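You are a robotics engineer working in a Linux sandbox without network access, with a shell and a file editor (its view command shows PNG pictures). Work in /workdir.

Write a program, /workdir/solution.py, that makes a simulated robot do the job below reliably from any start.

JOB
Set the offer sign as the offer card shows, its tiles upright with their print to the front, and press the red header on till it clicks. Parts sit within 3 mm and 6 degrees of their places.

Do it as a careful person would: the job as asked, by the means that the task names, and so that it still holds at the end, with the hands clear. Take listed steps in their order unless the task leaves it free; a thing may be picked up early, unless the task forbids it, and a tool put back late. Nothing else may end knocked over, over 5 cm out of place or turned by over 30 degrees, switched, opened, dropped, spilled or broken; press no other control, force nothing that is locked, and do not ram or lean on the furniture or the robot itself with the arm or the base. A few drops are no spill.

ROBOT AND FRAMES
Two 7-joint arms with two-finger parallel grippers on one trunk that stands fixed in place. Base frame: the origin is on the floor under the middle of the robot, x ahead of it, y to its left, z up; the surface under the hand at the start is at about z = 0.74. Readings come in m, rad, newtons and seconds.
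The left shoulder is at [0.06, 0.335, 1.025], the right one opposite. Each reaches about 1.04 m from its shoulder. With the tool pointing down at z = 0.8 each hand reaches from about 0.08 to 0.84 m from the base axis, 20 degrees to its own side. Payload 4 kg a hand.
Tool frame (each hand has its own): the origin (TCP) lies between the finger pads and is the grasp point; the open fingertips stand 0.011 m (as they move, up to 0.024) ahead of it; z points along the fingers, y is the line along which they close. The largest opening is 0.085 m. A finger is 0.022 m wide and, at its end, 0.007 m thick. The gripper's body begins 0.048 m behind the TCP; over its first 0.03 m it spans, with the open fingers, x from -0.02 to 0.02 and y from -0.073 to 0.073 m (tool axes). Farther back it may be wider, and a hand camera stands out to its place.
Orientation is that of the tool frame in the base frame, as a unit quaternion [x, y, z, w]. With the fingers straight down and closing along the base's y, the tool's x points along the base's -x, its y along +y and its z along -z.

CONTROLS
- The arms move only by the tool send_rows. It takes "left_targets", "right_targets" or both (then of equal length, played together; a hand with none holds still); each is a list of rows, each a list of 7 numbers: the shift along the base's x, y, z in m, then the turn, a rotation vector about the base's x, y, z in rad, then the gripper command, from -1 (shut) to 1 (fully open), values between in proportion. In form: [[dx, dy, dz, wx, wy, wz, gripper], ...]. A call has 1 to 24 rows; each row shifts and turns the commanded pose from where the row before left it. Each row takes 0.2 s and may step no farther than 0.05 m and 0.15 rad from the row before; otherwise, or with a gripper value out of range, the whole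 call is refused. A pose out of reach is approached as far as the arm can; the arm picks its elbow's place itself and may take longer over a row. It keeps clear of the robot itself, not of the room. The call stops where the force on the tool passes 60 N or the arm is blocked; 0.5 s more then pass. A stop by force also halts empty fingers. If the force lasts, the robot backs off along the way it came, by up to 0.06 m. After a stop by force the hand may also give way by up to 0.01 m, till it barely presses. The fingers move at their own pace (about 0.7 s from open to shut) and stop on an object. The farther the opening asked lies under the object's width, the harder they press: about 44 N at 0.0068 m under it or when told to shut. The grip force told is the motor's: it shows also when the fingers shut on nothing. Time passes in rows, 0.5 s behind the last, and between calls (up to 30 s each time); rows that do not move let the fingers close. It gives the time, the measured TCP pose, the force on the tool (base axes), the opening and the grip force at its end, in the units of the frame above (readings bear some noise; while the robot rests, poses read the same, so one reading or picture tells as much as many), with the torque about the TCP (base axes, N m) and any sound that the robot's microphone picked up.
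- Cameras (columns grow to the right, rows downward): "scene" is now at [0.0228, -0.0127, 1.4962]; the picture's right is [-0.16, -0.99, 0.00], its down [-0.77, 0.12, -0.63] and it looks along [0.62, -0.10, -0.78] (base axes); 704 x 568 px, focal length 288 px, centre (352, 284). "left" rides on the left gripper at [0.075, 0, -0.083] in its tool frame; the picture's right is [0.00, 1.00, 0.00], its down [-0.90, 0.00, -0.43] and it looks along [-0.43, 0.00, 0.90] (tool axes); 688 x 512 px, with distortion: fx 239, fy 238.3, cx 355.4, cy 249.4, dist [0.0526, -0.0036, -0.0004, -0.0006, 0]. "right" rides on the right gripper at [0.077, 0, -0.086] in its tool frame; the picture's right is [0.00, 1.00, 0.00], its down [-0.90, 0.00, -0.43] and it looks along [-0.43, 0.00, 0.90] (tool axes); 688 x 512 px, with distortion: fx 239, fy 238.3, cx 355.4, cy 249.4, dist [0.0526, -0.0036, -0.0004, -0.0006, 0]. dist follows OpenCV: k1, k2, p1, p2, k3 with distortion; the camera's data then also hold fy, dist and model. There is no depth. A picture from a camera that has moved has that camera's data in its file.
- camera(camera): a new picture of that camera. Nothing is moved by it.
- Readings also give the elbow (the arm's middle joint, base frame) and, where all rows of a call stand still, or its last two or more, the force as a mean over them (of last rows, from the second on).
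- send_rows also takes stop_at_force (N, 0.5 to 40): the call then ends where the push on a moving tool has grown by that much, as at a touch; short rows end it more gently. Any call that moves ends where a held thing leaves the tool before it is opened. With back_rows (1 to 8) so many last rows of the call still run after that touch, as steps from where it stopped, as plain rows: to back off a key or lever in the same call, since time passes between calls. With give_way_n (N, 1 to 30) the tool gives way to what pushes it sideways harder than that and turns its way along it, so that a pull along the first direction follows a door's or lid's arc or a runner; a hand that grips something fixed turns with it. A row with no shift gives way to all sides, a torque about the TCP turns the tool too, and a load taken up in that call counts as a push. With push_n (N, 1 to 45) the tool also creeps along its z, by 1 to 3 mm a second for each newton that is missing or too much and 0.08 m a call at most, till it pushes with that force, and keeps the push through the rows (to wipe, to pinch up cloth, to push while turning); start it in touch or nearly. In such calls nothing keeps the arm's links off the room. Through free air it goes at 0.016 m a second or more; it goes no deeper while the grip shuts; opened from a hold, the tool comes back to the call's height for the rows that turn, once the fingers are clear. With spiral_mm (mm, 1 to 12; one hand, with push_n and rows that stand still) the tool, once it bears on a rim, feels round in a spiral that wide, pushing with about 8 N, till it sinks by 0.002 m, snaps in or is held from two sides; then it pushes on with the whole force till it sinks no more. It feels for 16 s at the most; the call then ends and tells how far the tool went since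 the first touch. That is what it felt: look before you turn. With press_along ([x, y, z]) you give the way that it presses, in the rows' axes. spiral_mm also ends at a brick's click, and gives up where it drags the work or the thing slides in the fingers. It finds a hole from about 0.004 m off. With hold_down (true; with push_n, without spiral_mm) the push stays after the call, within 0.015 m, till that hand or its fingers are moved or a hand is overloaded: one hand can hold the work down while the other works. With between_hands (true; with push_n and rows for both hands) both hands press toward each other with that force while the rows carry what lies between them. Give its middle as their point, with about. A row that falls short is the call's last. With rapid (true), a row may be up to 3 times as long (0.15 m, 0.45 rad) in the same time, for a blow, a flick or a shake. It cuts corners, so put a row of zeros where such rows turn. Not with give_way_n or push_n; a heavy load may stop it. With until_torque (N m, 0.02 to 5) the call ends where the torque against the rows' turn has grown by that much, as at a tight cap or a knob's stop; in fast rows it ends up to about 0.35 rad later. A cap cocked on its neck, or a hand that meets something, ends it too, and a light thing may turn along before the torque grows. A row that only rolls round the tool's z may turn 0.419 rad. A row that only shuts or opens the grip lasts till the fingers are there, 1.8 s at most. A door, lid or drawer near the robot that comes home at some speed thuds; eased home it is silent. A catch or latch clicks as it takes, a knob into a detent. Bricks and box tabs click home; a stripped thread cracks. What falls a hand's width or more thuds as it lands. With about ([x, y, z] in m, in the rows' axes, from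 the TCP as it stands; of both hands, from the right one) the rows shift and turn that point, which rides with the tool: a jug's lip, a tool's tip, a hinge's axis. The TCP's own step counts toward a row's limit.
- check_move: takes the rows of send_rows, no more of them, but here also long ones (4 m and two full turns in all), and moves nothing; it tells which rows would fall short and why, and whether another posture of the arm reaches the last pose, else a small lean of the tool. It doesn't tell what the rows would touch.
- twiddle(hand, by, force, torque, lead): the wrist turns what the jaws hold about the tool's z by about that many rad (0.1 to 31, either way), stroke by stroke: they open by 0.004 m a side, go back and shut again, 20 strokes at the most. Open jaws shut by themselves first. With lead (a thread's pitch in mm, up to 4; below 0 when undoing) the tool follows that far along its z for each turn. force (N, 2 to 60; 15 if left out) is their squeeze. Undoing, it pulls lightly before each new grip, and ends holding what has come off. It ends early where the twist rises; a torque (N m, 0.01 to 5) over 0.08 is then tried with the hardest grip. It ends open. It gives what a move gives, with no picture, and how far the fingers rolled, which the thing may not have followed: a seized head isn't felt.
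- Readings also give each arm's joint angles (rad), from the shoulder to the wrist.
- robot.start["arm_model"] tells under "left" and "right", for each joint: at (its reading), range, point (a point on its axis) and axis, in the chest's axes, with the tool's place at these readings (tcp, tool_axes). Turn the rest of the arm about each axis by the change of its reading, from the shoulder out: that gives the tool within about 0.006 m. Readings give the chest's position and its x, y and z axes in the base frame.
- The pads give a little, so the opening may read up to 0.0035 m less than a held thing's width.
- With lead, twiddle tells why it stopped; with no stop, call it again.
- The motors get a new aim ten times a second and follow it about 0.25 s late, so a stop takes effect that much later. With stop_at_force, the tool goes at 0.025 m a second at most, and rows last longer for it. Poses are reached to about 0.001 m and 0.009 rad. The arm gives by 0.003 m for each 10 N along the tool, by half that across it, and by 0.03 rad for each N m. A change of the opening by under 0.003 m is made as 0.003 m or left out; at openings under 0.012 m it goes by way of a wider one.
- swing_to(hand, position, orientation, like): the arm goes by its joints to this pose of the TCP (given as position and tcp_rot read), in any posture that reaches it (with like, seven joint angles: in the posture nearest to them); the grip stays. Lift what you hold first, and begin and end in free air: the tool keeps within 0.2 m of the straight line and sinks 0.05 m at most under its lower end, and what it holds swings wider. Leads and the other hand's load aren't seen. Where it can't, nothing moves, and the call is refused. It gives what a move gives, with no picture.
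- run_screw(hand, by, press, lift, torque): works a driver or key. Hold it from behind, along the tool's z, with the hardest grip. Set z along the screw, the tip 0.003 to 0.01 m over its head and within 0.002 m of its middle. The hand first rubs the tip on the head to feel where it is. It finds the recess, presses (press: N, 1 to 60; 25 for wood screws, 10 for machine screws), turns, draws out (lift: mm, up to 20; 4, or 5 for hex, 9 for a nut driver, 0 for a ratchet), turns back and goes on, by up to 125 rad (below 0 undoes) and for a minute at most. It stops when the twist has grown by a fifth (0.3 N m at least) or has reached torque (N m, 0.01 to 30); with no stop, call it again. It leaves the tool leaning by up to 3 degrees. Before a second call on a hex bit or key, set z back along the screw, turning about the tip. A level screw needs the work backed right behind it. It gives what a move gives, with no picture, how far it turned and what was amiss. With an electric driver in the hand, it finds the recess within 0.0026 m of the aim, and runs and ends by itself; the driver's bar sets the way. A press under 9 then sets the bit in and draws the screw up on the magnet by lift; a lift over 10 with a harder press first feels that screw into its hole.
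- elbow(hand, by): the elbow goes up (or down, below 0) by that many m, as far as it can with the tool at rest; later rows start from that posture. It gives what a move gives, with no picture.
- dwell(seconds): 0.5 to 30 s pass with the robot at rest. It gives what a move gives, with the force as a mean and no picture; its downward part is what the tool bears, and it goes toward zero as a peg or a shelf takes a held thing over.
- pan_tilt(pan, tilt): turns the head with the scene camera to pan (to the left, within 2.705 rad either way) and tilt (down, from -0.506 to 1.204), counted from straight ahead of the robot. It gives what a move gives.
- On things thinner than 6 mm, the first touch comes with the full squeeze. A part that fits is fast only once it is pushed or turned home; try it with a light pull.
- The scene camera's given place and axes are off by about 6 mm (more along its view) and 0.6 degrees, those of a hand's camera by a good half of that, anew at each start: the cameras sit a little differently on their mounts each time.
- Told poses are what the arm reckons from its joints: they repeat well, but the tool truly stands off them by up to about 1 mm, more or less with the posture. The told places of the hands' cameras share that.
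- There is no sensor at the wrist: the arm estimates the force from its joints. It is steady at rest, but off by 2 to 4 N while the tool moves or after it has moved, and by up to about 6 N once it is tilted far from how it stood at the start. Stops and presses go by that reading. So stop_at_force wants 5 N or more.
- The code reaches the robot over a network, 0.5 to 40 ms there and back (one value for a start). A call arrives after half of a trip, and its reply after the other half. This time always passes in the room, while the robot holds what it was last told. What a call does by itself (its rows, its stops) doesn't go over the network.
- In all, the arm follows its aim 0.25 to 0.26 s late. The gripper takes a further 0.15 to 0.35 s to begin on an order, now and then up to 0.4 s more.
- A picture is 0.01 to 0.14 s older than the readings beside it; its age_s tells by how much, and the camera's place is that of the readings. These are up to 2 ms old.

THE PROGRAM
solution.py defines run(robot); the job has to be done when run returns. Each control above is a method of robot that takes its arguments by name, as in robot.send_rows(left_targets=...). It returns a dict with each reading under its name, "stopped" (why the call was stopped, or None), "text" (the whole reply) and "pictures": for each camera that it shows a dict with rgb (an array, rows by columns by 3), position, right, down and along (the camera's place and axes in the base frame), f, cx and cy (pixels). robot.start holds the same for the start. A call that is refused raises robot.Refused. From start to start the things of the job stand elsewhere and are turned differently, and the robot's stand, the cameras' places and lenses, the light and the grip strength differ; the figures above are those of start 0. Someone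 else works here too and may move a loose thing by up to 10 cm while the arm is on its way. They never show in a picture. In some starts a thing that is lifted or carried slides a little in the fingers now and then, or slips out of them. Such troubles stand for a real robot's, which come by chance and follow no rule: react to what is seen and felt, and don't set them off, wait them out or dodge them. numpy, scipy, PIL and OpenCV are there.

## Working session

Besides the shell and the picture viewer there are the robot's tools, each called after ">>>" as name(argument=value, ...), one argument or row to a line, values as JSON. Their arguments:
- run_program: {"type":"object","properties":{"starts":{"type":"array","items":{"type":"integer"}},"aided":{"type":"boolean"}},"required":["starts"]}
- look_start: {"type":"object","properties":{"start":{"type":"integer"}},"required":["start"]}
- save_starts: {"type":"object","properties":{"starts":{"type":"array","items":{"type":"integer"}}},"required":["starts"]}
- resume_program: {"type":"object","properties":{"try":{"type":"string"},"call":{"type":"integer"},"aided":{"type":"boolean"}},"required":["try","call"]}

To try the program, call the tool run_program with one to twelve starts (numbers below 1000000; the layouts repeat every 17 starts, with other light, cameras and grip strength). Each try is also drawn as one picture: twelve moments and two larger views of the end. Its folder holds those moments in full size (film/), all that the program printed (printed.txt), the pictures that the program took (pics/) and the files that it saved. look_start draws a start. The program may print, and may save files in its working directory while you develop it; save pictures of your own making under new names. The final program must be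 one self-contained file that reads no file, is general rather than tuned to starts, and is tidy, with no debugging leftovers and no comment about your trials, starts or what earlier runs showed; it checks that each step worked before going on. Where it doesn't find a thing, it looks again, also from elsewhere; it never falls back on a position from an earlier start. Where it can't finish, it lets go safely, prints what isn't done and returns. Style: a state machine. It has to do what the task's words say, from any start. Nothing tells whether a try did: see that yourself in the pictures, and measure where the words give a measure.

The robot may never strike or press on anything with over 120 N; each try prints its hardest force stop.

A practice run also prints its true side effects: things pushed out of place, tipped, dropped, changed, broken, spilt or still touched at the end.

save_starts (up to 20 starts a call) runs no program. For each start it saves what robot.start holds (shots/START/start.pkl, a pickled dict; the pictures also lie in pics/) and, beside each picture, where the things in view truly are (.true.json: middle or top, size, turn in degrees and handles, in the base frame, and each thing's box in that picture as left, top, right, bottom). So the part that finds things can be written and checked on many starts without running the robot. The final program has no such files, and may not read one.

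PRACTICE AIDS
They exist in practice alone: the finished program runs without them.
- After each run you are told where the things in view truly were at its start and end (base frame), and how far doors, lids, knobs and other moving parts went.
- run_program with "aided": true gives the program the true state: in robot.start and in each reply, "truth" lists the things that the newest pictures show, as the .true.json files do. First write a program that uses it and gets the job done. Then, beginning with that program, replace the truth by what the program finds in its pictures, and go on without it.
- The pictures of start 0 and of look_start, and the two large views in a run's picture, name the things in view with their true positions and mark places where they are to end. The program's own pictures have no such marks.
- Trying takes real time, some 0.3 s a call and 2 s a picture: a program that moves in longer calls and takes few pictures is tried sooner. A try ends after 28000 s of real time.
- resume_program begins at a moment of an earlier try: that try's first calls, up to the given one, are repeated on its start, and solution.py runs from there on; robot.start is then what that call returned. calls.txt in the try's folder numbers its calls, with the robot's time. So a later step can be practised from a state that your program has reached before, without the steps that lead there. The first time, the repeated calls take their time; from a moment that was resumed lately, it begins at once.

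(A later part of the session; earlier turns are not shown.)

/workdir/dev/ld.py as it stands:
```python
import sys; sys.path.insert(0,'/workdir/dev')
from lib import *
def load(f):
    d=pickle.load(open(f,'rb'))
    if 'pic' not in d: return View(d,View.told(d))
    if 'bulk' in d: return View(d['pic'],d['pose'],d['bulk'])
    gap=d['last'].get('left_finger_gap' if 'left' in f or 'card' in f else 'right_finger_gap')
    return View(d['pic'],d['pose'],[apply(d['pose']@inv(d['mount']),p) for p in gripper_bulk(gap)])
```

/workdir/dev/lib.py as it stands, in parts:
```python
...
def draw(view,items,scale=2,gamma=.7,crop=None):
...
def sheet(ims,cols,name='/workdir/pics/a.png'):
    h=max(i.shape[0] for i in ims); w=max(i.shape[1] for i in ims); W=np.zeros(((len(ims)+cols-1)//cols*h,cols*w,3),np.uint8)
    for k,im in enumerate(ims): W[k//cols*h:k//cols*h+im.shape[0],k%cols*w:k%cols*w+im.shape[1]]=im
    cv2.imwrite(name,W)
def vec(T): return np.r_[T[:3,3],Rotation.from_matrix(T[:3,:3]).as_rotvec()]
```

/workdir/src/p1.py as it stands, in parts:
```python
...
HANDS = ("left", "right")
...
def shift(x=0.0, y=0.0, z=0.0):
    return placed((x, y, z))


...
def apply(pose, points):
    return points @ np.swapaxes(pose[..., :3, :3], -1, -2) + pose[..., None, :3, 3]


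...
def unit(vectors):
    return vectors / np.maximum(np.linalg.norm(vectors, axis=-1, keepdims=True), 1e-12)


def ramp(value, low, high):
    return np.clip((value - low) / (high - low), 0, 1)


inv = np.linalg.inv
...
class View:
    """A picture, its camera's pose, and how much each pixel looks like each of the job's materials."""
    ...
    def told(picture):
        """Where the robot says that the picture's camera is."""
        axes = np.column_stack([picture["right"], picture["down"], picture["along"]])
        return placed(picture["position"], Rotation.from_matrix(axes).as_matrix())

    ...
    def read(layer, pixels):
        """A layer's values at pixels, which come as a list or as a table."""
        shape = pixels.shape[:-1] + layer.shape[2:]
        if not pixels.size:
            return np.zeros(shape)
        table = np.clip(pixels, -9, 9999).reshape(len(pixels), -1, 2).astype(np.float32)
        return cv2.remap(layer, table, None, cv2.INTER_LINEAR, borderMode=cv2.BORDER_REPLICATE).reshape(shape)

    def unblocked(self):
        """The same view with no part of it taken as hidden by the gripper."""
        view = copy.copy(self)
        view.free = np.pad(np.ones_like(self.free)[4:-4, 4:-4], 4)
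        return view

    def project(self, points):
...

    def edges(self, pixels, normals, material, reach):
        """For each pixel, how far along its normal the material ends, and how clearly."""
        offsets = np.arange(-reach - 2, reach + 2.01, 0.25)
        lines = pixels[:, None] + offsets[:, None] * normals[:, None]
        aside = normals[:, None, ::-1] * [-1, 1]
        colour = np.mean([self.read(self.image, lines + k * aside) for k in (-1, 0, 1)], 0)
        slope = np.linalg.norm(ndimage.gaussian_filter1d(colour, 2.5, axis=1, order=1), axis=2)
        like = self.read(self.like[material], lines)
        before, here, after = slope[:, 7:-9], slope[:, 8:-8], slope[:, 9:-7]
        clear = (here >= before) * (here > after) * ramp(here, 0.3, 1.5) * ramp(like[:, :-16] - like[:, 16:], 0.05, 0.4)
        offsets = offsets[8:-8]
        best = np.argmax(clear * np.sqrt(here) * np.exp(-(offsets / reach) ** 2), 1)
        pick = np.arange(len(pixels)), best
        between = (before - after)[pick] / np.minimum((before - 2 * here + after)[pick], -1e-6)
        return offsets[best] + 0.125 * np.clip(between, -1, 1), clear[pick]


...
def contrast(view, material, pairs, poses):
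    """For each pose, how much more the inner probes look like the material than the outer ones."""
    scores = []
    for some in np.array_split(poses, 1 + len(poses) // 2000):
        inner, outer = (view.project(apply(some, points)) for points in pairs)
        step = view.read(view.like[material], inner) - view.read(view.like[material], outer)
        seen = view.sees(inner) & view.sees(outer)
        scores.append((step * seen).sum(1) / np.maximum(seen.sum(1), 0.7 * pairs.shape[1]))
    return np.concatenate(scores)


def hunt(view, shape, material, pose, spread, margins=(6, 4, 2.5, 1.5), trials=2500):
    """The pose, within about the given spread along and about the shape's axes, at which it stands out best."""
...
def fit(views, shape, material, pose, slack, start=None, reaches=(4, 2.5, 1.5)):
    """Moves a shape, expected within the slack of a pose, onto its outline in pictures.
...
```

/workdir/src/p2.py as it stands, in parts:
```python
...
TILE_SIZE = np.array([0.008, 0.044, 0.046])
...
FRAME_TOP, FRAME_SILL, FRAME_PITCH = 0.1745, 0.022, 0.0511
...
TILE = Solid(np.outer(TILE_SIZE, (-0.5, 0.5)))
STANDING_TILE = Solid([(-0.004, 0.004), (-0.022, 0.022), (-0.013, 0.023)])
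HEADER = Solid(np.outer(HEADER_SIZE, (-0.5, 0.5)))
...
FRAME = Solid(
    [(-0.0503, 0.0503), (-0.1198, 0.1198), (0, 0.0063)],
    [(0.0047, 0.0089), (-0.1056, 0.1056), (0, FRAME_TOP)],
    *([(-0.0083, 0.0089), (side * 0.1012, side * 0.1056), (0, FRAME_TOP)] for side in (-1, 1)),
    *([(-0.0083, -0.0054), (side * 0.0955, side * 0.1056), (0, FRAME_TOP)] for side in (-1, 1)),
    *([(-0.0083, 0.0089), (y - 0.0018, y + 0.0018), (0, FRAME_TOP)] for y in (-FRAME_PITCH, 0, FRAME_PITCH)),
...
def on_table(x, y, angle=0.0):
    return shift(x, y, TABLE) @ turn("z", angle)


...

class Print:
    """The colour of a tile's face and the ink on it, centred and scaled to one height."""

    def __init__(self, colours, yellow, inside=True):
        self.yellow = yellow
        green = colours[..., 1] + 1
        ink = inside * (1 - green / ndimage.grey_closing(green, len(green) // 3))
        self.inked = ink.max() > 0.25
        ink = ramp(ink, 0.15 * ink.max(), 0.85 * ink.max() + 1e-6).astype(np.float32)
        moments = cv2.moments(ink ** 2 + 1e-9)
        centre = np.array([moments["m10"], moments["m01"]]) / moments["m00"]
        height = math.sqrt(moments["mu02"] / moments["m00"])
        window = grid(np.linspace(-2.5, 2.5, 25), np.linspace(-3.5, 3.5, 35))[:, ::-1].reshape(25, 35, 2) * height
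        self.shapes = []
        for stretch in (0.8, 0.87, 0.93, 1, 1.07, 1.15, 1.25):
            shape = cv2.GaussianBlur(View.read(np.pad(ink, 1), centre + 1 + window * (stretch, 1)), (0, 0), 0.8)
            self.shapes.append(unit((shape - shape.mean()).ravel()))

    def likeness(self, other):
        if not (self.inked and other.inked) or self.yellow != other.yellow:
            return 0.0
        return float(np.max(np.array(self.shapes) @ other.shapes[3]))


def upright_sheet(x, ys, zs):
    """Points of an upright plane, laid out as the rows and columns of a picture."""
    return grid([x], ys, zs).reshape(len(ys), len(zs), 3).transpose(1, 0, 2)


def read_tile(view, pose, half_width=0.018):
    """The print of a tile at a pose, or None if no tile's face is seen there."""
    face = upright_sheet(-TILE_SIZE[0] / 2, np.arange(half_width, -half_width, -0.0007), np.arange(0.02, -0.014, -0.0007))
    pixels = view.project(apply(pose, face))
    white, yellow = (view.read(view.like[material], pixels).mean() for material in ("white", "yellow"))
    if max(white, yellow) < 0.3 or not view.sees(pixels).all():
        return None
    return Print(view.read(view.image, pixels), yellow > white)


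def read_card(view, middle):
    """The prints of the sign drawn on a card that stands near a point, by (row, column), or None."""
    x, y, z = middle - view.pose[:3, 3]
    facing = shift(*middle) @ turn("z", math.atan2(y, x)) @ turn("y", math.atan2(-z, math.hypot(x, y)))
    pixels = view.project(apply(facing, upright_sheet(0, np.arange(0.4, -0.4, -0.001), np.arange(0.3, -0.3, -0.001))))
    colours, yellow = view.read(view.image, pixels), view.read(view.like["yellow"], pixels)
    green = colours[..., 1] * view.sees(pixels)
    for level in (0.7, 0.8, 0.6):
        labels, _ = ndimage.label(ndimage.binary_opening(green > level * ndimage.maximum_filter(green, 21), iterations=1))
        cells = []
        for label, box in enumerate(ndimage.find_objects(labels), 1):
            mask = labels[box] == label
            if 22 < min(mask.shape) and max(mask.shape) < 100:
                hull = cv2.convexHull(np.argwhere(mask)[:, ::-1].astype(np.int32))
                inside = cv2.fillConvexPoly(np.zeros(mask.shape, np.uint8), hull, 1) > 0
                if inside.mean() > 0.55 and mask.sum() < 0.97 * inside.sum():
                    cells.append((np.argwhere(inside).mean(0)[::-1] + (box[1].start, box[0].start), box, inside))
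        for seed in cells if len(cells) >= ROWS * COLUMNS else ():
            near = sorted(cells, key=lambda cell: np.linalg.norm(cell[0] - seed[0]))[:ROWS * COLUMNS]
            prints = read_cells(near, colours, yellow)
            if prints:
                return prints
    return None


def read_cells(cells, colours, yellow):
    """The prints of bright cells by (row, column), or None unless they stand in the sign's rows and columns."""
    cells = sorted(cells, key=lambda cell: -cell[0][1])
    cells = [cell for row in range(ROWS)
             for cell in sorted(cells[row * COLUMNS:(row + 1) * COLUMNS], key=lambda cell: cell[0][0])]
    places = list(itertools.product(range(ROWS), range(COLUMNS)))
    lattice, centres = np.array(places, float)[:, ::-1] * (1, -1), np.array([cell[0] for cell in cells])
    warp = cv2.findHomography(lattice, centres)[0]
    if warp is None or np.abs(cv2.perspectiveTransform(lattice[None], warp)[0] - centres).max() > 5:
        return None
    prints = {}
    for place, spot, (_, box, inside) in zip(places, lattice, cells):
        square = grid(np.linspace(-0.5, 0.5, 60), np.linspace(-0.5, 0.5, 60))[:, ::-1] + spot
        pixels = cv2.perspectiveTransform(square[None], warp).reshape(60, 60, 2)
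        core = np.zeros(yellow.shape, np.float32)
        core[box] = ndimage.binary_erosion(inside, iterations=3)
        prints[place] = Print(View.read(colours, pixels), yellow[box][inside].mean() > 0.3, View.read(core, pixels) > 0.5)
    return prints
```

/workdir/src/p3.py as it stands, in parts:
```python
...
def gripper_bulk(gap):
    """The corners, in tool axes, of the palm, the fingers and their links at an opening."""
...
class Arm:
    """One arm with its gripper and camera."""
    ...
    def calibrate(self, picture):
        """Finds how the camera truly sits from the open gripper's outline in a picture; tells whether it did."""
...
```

View /workdir/pics/a.png

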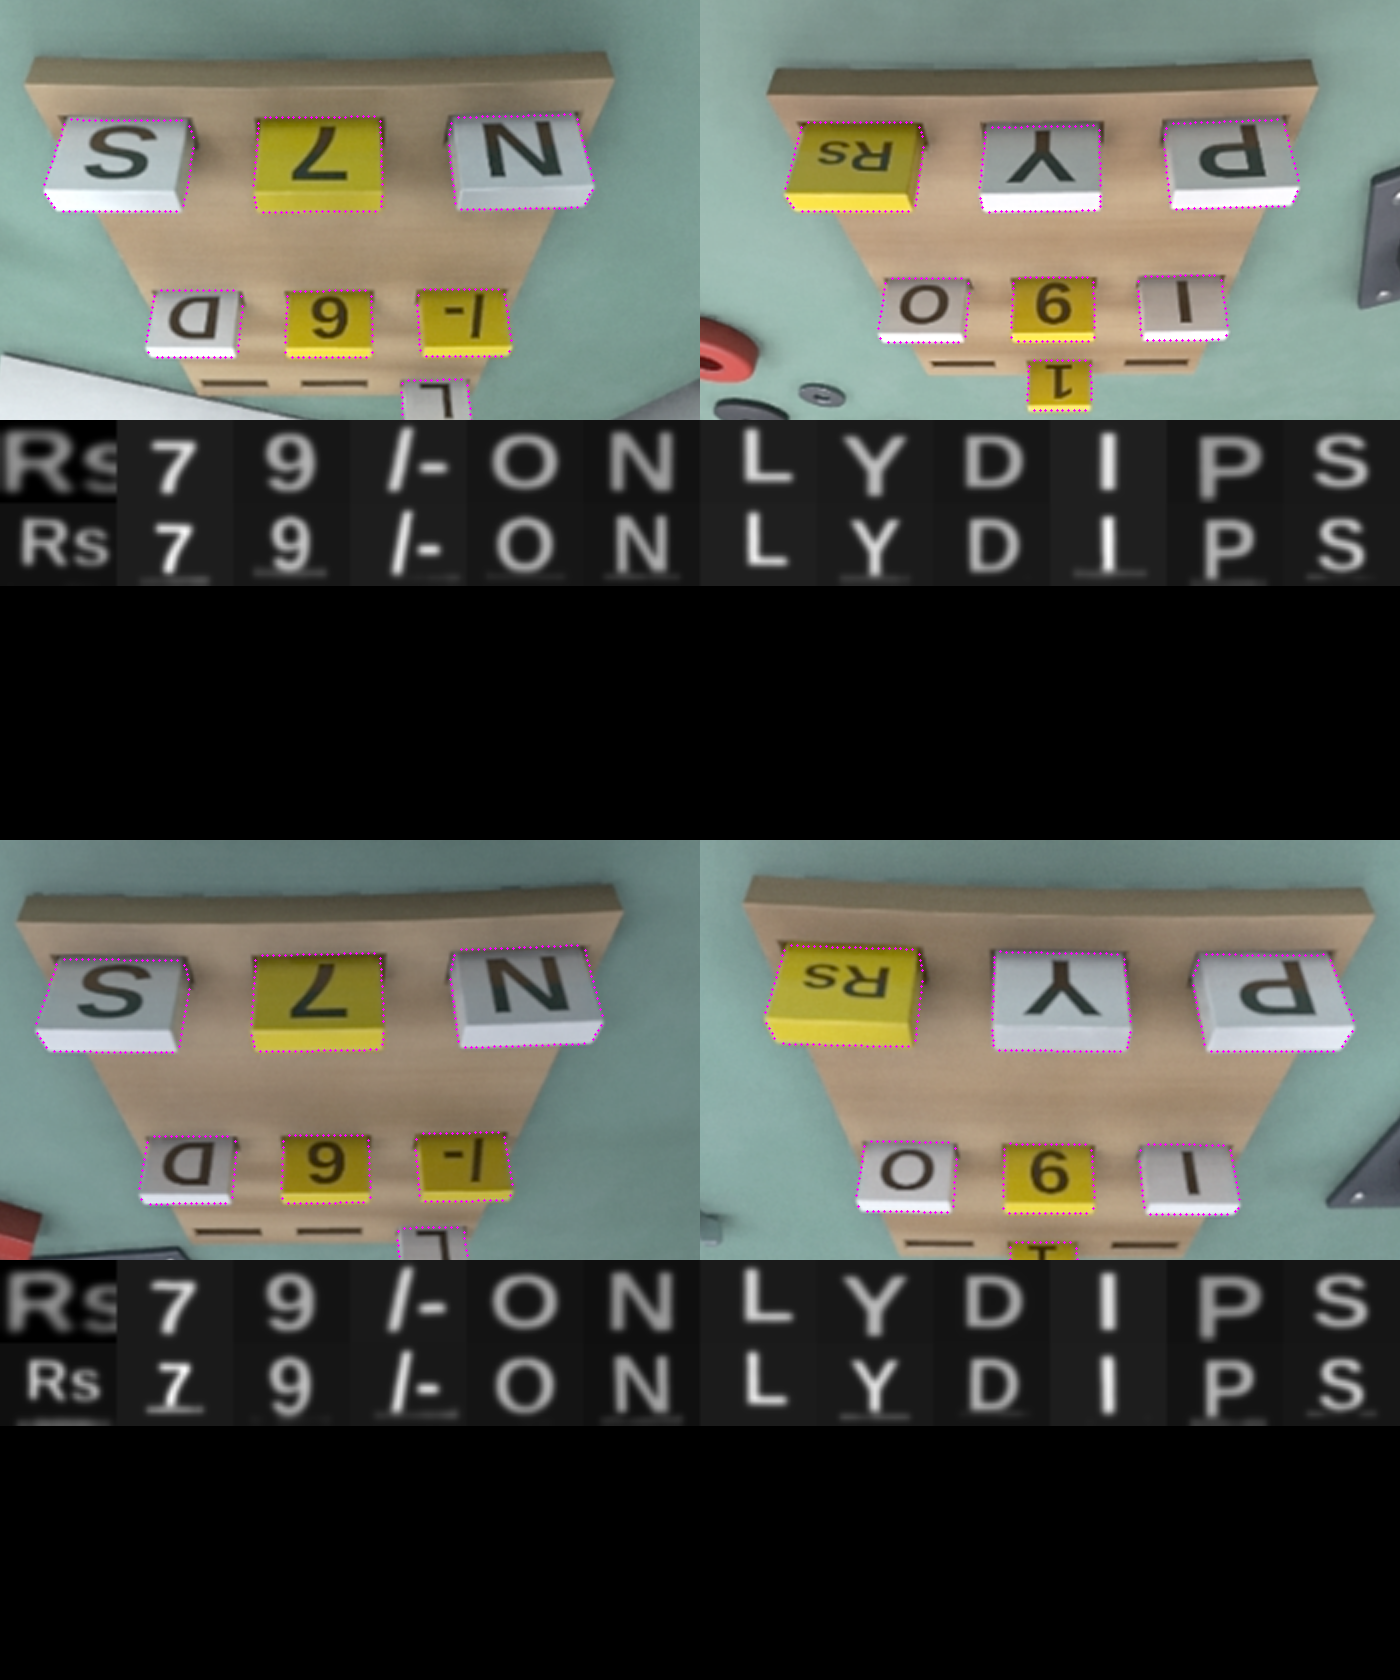

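```bash
cd /workdir; python3 - <<'E'
s=open('src/p2.py').read()
a=s.index("class Print:"); b=s.index("def upright_sheet")
s=s[:a]+'''class Print:
    """The colour of a tile's face and the ink on it, at about a pixel to the millimetre."""

    def __init__(self, pixels, colour, inside=True):
        green = pixels[..., 1] + 1
        ink = inside * (1 - green / ndimage.grey_closing(green, 13))
        self.colour, self.inked = colour, ink.max() > 0.25
        self.ink = ramp(ink, 0.2 * ink.max(), 0.85 * ink.max() + 1e-6).astype(np.float32)

    def likeness(self, other):
        """From 0 to 1: how well the two prints cover each other at the best size and shift."""
        if not (self.inked and other.inked) or self.colour != other.colour:
            return 0.0
        field, best = unit(np.pad(other.ink, 18).ravel()).reshape(np.add(other.ink.shape, 36)), 0.0
        for size, stretch in itertools.product(np.arange(0.8, 1.21, 0.05), (0.8, 0.87, 0.94, 1.0, 1.08)):
            ink = cv2.resize(self.ink, None, fx=size * stretch, fy=size)
            best = max(best, cv2.matchTemplate(field, ink, cv2.TM_CCORR).max() / np.linalg.norm(ink))
        return float(best)


'''+s[b:]
a=s.index("def read_tile("); b=s.index("def read_card")
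s=s[:a]+'''def read_tile(view, pose, colour):
    face = upright_sheet(-TILE_SIZE[0] / 2, np.arange(0.018, -0.0181, -0.001), np.arange(0.02, -0.0131, -0.001))
    return Print(view.read(view.image, view.project(apply(pose, face))), colour)


'''+s[b:]
s=s.replace("(-0.013, 0.023)])","(-0.0145, 0.023)])")
s=s.replace("np.linspace(-0.5, 0.5, 60), np.linspace(-0.5, 0.5, 60))","np.linspace(-0.5, 0.5, 48), np.linspace(-0.5, 0.5, 48))").replace("reshape(60, 60, 2)","reshape(48, 48, 2)")
s=s.replace('''        prints[place] = Print(View.read(colours, pixels), yellow[box][inside].mean() > 0.3, View.read(core, pixels) > 0.5)''','''        colour = "yellow" if yellow[box][inside].mean() > 0.3 else "white"
        prints[place] = Print(View.read(colours, pixels), colour, View.read(core, pixels) > 0.5)''')
open('src/p2.py','w').write(s)
s=open('dev/d2.py').read()
s=s.replace("read_tile(v,q); print(h[0],k,col,(vec(inv(p@sl)@q)*1000).round(1),t is not None,round(time.time()-t0,2));","read_tile(v,q,col);")
a=s.index(",np.argmax(np.array(card"); s=s[:a]+",end=' | ')\n    print()\n"
open('dev/d2.py','w').write(s)
E
time python3 dev/d2.py
```

```text
['l0', 'l1', 'l2', 'l3', 'l4', 'l5', 'l6', 'r0', 'r1', 'r2', 'r3', 'r4', 'r5', 'r7']
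(0, 0) r2 0.9 r4 0.57 | (0, 1) l1 0.94 r7 0.64 | (0, 2) r4 0.98 l4 0.82 | (0, 3) l3 0.98 r7 0.63 | (1, 0) r5 0.97 l5 0.92 | (1, 1) l0 0.97 l5 0.72 | (1, 2) l6 0.98 r3 0.85 | (1, 3) r1 0.98 l0 0.6 | (2, 0) l5 0.98 r5 0.91 | (2, 1) r3 0.99 l6 0.86 | (2, 2) r0 0.98 l5 0.78 | (2, 3) l2 0.99 l5 0.76 | 
['l0', 'l1', 'l2', 'l3', 'l4', 'l5', 'l6', 'r0', 'r1', 'r2', 'r3', 'r4', 'r5', 'r7']
(0, 0) r2 0.88 l4 0.6 | (0, 1) l1 0.93 r7 0.63 | (0, 2) r4 0.97 l4 0.82 | (0, 3) l3 0.98 r7 0.62 | (1, 0) r5 0.97 l5 0.91 | (1, 1) l0 0.96 l5 0.71 | (1, 2) l6 0.99 r3 0.84 | (1, 3) r1 0.97 l0 0.59 | (2, 0) l5 0.98 r5 0.91 | (2, 1) r3 0.98 l6 0.85 | (2, 2) r0 0.97 l5 0.78 | (2, 3) l2 0.95 l5 0.75 | 
real	0m8.777s
user	0m7.002s
sys	0m0.240s
```

```bash
cd /workdir; cat > dev/d3.py <<'E'
import sys; sys.path.insert(0,'dev')
from ld import *
st=pickle.load(open('shots/0/start.pkl','rb'))
class R: start=st
arms={h:Arm(R,h) for h in HANDS}
for h in HANDS: arms[h].calibrate(st['pictures'][h])
F=on_table(.6707,-.1098); ims=[]
for k,f in enumerate(sorted(glob.glob('runs/005_start0/x*above*.pkl'))):
    d=pickle.load(open(f,'rb')); h='left' if 'left' in f else 'right'; a=arms[h]
    tool=View.told(d['pic'])@inv(a.told_mount); v=View(d['pic'],tool@a.mount,[apply(tool,p) for p in gripper_bulk(d['last'][h+'_finger_gap'])])
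    guess=shift(*(apply(tool,np.array([[0,0,.01]]))[0]-[0,0,.017])); col='yellow' if k<4 else 'white'; u=v.unblocked(); t0=time.time()
    s=hunt(u,TILE,col,guess,(.012,.001,.012,0,.3,0),(4,3,2,1.5))
    t,q=fit([u],TILE,col,guess,(.005,.0005,.005,.015,.1,.015),s,(3,2,1.5))
    fr,q2=fit([v],FRAME,'dark',F,(.005,.005,.0015,.005,.005,.01))
    bot=apply(t,np.array([[0,0,-.023]]))[0]; top=apply(fr,np.array([[0,(1.5-k%4)*FRAME_PITCH,FRAME_TOP]]))[0]
    fin=pickle.load(open(sorted(glob.glob('runs/005_start0/x*_in_*.pkl'))[k],'rb'))['last']; 
    print(k,h[0],'tile',(vec(inv(guess)@t)*1000).round(1),round(q,2),'frame',(vec(inv(F)@fr)*1000).round(1),round(q2,2),'off',((bot-top)*1000).round(1),'at in',((bot-top+np.array(fin[h+'_position'])-tool[:3,3])*1000).round(1),bool(fin['stopped']),round(time.time()-t0,2))
    if k in(0,2,5,6,8,11):
        im=draw(u,[(TILE,t)],3); im2=draw(v,[(FRAME,fr)],3); im=np.where((im2==[255,0,255]).all(2)[...,None],np.uint8([0,255,255]),im); ims.append(im[600:1020,560:1500])
sheet(ims,2)
E
python3 dev/d3.py
```

```text
0 r tile [ -1.1   0.2  -4.    2.6   2.7 -12.7] 1.0 frame [ 0.8  2.3  0.5  5.4 -4.8 -2.1] 0.85 off [-0.6  0.7  2.1] at in [ -1.7  -1.  -24.2] False 0.14
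1 l tile [-2.1 -0.2 -4.9  1.6 72.4 -6.2] 0.92 frame [ 1.6 -1.9  0.8 -0.1 -8.3  0.2] 0.96 off [-2.4  1.4  3.2] at in [ -4.3   1.5 -25.8] False 0.24
2 r tile [-1.7  0.1 -3.9 -2.  64.2 -9.9] 0.93 frame [ 1.2  2.2  0.1  0.6 -5.3  1.5] 0.91 off [-2.5 -0.7  4.4] at in [-3.7 -1.7 -5.5] True 0.23
3 l tile [-0.3 -0.  -5.4 -2.3 -9.4  2.1] 0.95 frame [ 1.7 -2.5  0.5 -2.1 -6.4  1.1] 0.93 off [0.4 1.3 0.3] at in [ -1.5   1.6 -24.8] False 0.13
4 r tile [  -2.7    0.4   -6.6   -3.4 -147.2   -2.1] 0.64 frame [ 0.6  2.3  0.3  4.3 -3.4  0.9] 0.86 off [2.3 1.6 1.2] at in [ 0.1 -0.2 -6.9] True 0.13
5 l tile [ -0.6  -0.   -5.1  -0.  -33.6   6.4] 0.77 frame [ 1.9 -1.7  0.5  1.8 -9.1 -0.8] 0.84 off [1.5 1.9 1.8] at in [ 0.2  2.  -6.3] True 0.12
6 l tile [  -3.    -0.3  -13.1    5.  -171.6   -0.9] 0.75 frame [ 2.  -1.8  0.3 -1.8 -8.7 -0.2] 0.91 off [ 1.8  1.2 -4.1] at in [ -0.3   1.7 -12.8] True 0.12
7 r tile [ -1.4   0.1  -5.6  -2.6 -59.5  -5. ] 0.66 frame [ 0.8  2.   0.4 -2.1 -4.2  2.3] 0.87 off [ 1.4 -1.3  1.8] at in [ -0.   -1.8 -25.7] False 0.16
8 l tile [  -2.1   -0.1   -2.4    5.4 -123.8   -3.2] 0.71 frame [ 1.7 -1.7  0.9 -2.7 -5.4 -2.6] 0.8 off [1.2 1.4 4.8] at in [-0.2  1.6 -3.9] True 0.13
9 r tile [  -3.2    0.5   -7.3   -8.5 -131.2    0.4] 0.73 frame [ 1.2  2.1  0.2  3.3 -4.9 -0.3] 0.93 off [ 0.7  0.1 -0.9] at in [ -1.5  -1.4 -27.2] False 0.13
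10 r tile [-0.1 -0.  -3.3 -5.  -4.  -3.8] 0.78 frame [ 1.   2.3  0.1 -0.2 -5.6  0.3] 0.84 off [2.1 0.3 4.9] at in [-0.9 -3.  -4.4] True 0.14
11 l tile [  -3.1   -0.8   -7.7    5.7 -116.3    4.7] 0.71 frame [ 2.2 -2.4  1.1 -2.4 -7.8  0.1] 0.91 off [0.3 0.6 0.9] at in [-0.9  1.7 -8.5] True 0.13
```

View /workdir/pics/a.png

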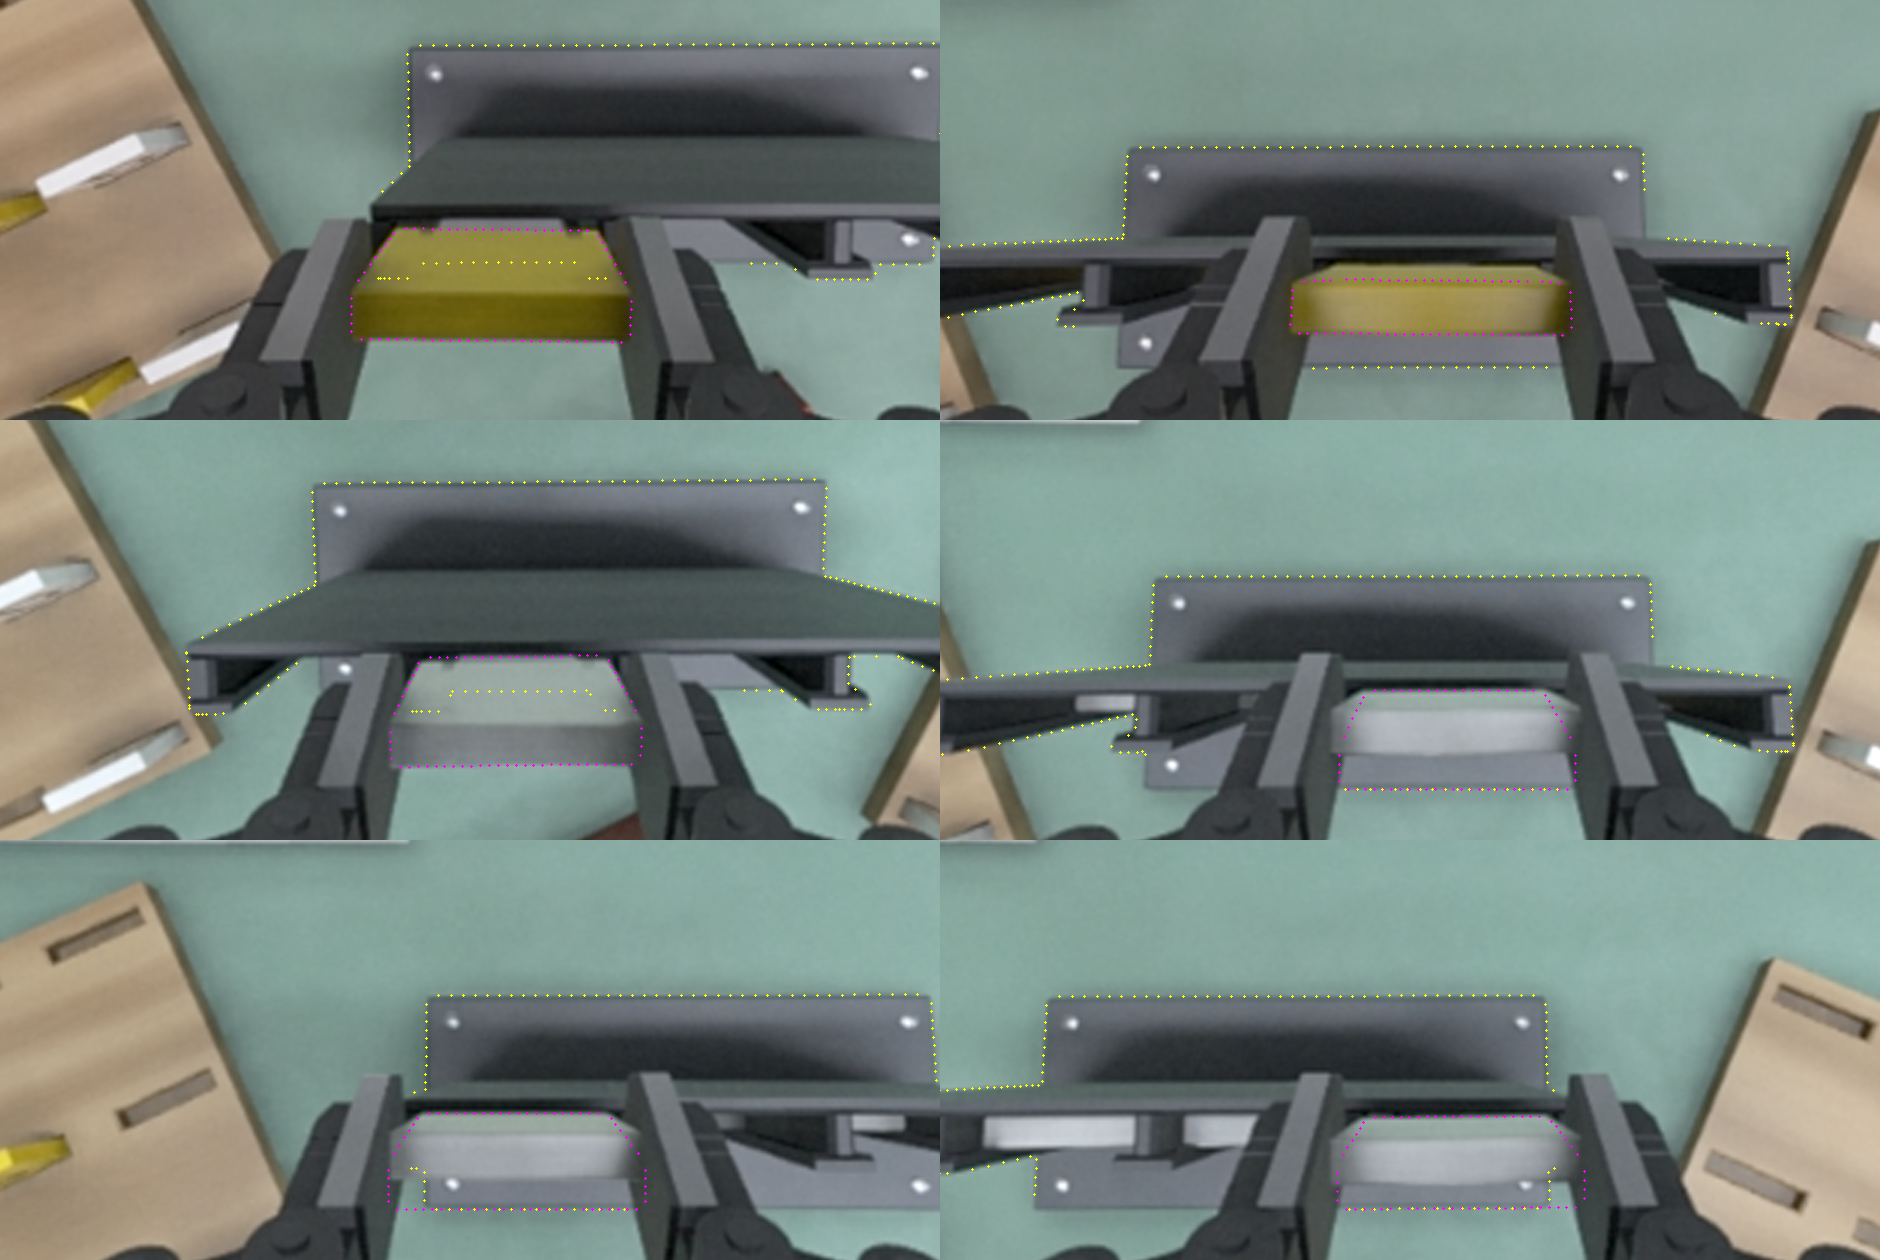

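```bash
cd /workdir; python3 - <<'E'
s=open('src/p1.py').read()
s=s.replace('''    def edges(self, pixels''','''    def ending(self, material, inner, outer):
        """How clearly a material ends between inner and outer pixels; "any" is whatever isn't black."""
        if material != "any":
            return self.read(self.like[material], inner) - self.read(self.like[material], outer)
        jump = np.linalg.norm(self.read(self.image, inner) - self.read(self.image, outer), axis=-1)
        return np.sqrt(ramp(jump, 5, 120)) * ramp(self.read(self.like["black"], inner), 1.0, 0.6)

    def edges(self, pixels''')
s=s.replace('''        like = self.read(self.like[material], lines)
''','''        ends = ramp(self.ending(material, lines[:, :-16], lines[:, 16:]), 0.05, 0.4)
''').replace("ramp(here, 0.3, 1.5) * ramp(like[:, :-16] - like[:, 16:], 0.05, 0.4)","ramp(here, 0.3, 1.5) * ends")
s=s.replace('''        step = view.read(view.like[material], inner) - view.read(view.like[material], outer)
''','').replace("scores.append((step * seen).sum(1)","scores.append((view.ending(material, inner, outer) * seen).sum(1)")
open('src/p1.py','w').write(s)
s=open('dev/d3.py').read()
s=s.replace("col='yellow' if k<4 else 'white'","col='any'").replace("(4,3,2,1.5))","(2,1.5,1.5,1),7000)").replace("s,(3,2,1.5))","s,(2,1.5))").replace("in(0,2,5,6,8,11)","in(0,1,2,4,5,6,8,11)").replace("im[600:1020,560:1500]","im[740:1000,800:1350]").replace("sheet(ims,2)","sheet([cv2.resize(i,None,fx=1.5,fy=1.5) for i in ims],2)")
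open('dev/d3.py','w').write(s)
E
python3 dev/d3.py
```

```text
0 r tile [ -1.    0.2  -3.5  -1.7   4.2 -13.4] 0.65 frame [ 0.8  2.3  0.5  5.4 -4.8 -2.1] 0.85 off [-0.5  0.7  2.6] at in [ -1.6  -1.1 -23.7] False 0.27
1 l tile [  0.   -0.2  -4.2  -2.7 -18.4  -6.5] 0.8 frame [ 1.6 -1.9  0.8 -0.1 -8.3  0.2] 0.96 off [1.9 1.3 3.9] at in [ -0.1   1.4 -25.1] False 0.21
2 r tile [ -0.1   0.   -3.5  -0.5  -6.7 -11.5] 0.89 frame [ 1.2  2.2  0.1  0.6 -5.3  1.5] 0.91 off [ 0.8 -0.8  4.7] at in [-0.4 -1.8 -5.2] True 0.23
3 l tile [-0.2 -0.1 -5.1 -1.4 -8.9  1.3] 0.91 frame [ 1.7 -2.5  0.5 -2.1 -6.4  1.1] 0.93 off [0.5 1.3 0.6] at in [ -1.4   1.6 -24.5] False 0.22
4 r tile [ 0.4  0.3 -5.5  0.6 -9.7 -6.2] 0.91 frame [ 0.6  2.3  0.3  4.3 -3.4  0.9] 0.86 off [2.3 1.5 2. ] at in [-0.  -0.2 -6.1] True 0.24
5 l tile [ -0.6  -0.   -5.   -1.7 -33.9   4.9] 0.83 frame [ 1.9 -1.7  0.5  1.8 -9.1 -0.8] 0.84 off [1.6 1.9 1.9] at in [ 0.2  2.  -6.2] True 0.3
6 l tile [ 1.  -0.1 -6.1  2.3 -7.7  4.9] 0.89 frame [ 2.  -1.8  0.3 -1.8 -8.7 -0.2] 0.91 off [2.1 1.4 2.6] at in [-0.1  1.8 -6.1] True 0.22
7 r tile [-1.8  0.1 -3.2  3.1  4.3 -7.2] 0.91 frame [ 0.8  2.   0.4 -2.1 -4.2  2.3] 0.87 off [-0.5 -1.2  4.2] at in [ -1.9  -1.7 -23.3] False 0.42
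8 l tile [ 0.3  0.  -5.4  0.  -9.8  0.7] 0.89 frame [ 1.7 -1.7  0.9 -2.7 -5.4 -2.6] 0.8 off [1.  1.4 1.7] at in [-0.4  1.6 -7.1] True 0.41
9 r tile [-0.2  0.2 -5.2 -1.9 -0.2 -4.1] 0.91 frame [ 1.2  2.1  0.2  3.3 -4.9 -0.3] 0.93 off [ 0.7 -0.   1. ] at in [ -1.5  -1.6 -25.3] False 0.24
10 r tile [-0.1 -0.  -3.3 -4.9 -4.9 -5.9] 0.92 frame [ 1.   2.3  0.1 -0.2 -5.6  0.3] 0.84 off [2.1 0.2 4.8] at in [-0.9 -3.  -4.5] True 0.26
11 l tile [ -0.8   0.1  -6.8  -4.2 -16.9  10.5] 0.94 frame [ 2.2 -2.4  1.1 -2.4 -7.8  0.1] 0.91 off [0.3 1.3 1.7] at in [-0.9  2.4 -7.8] True 0.22
```

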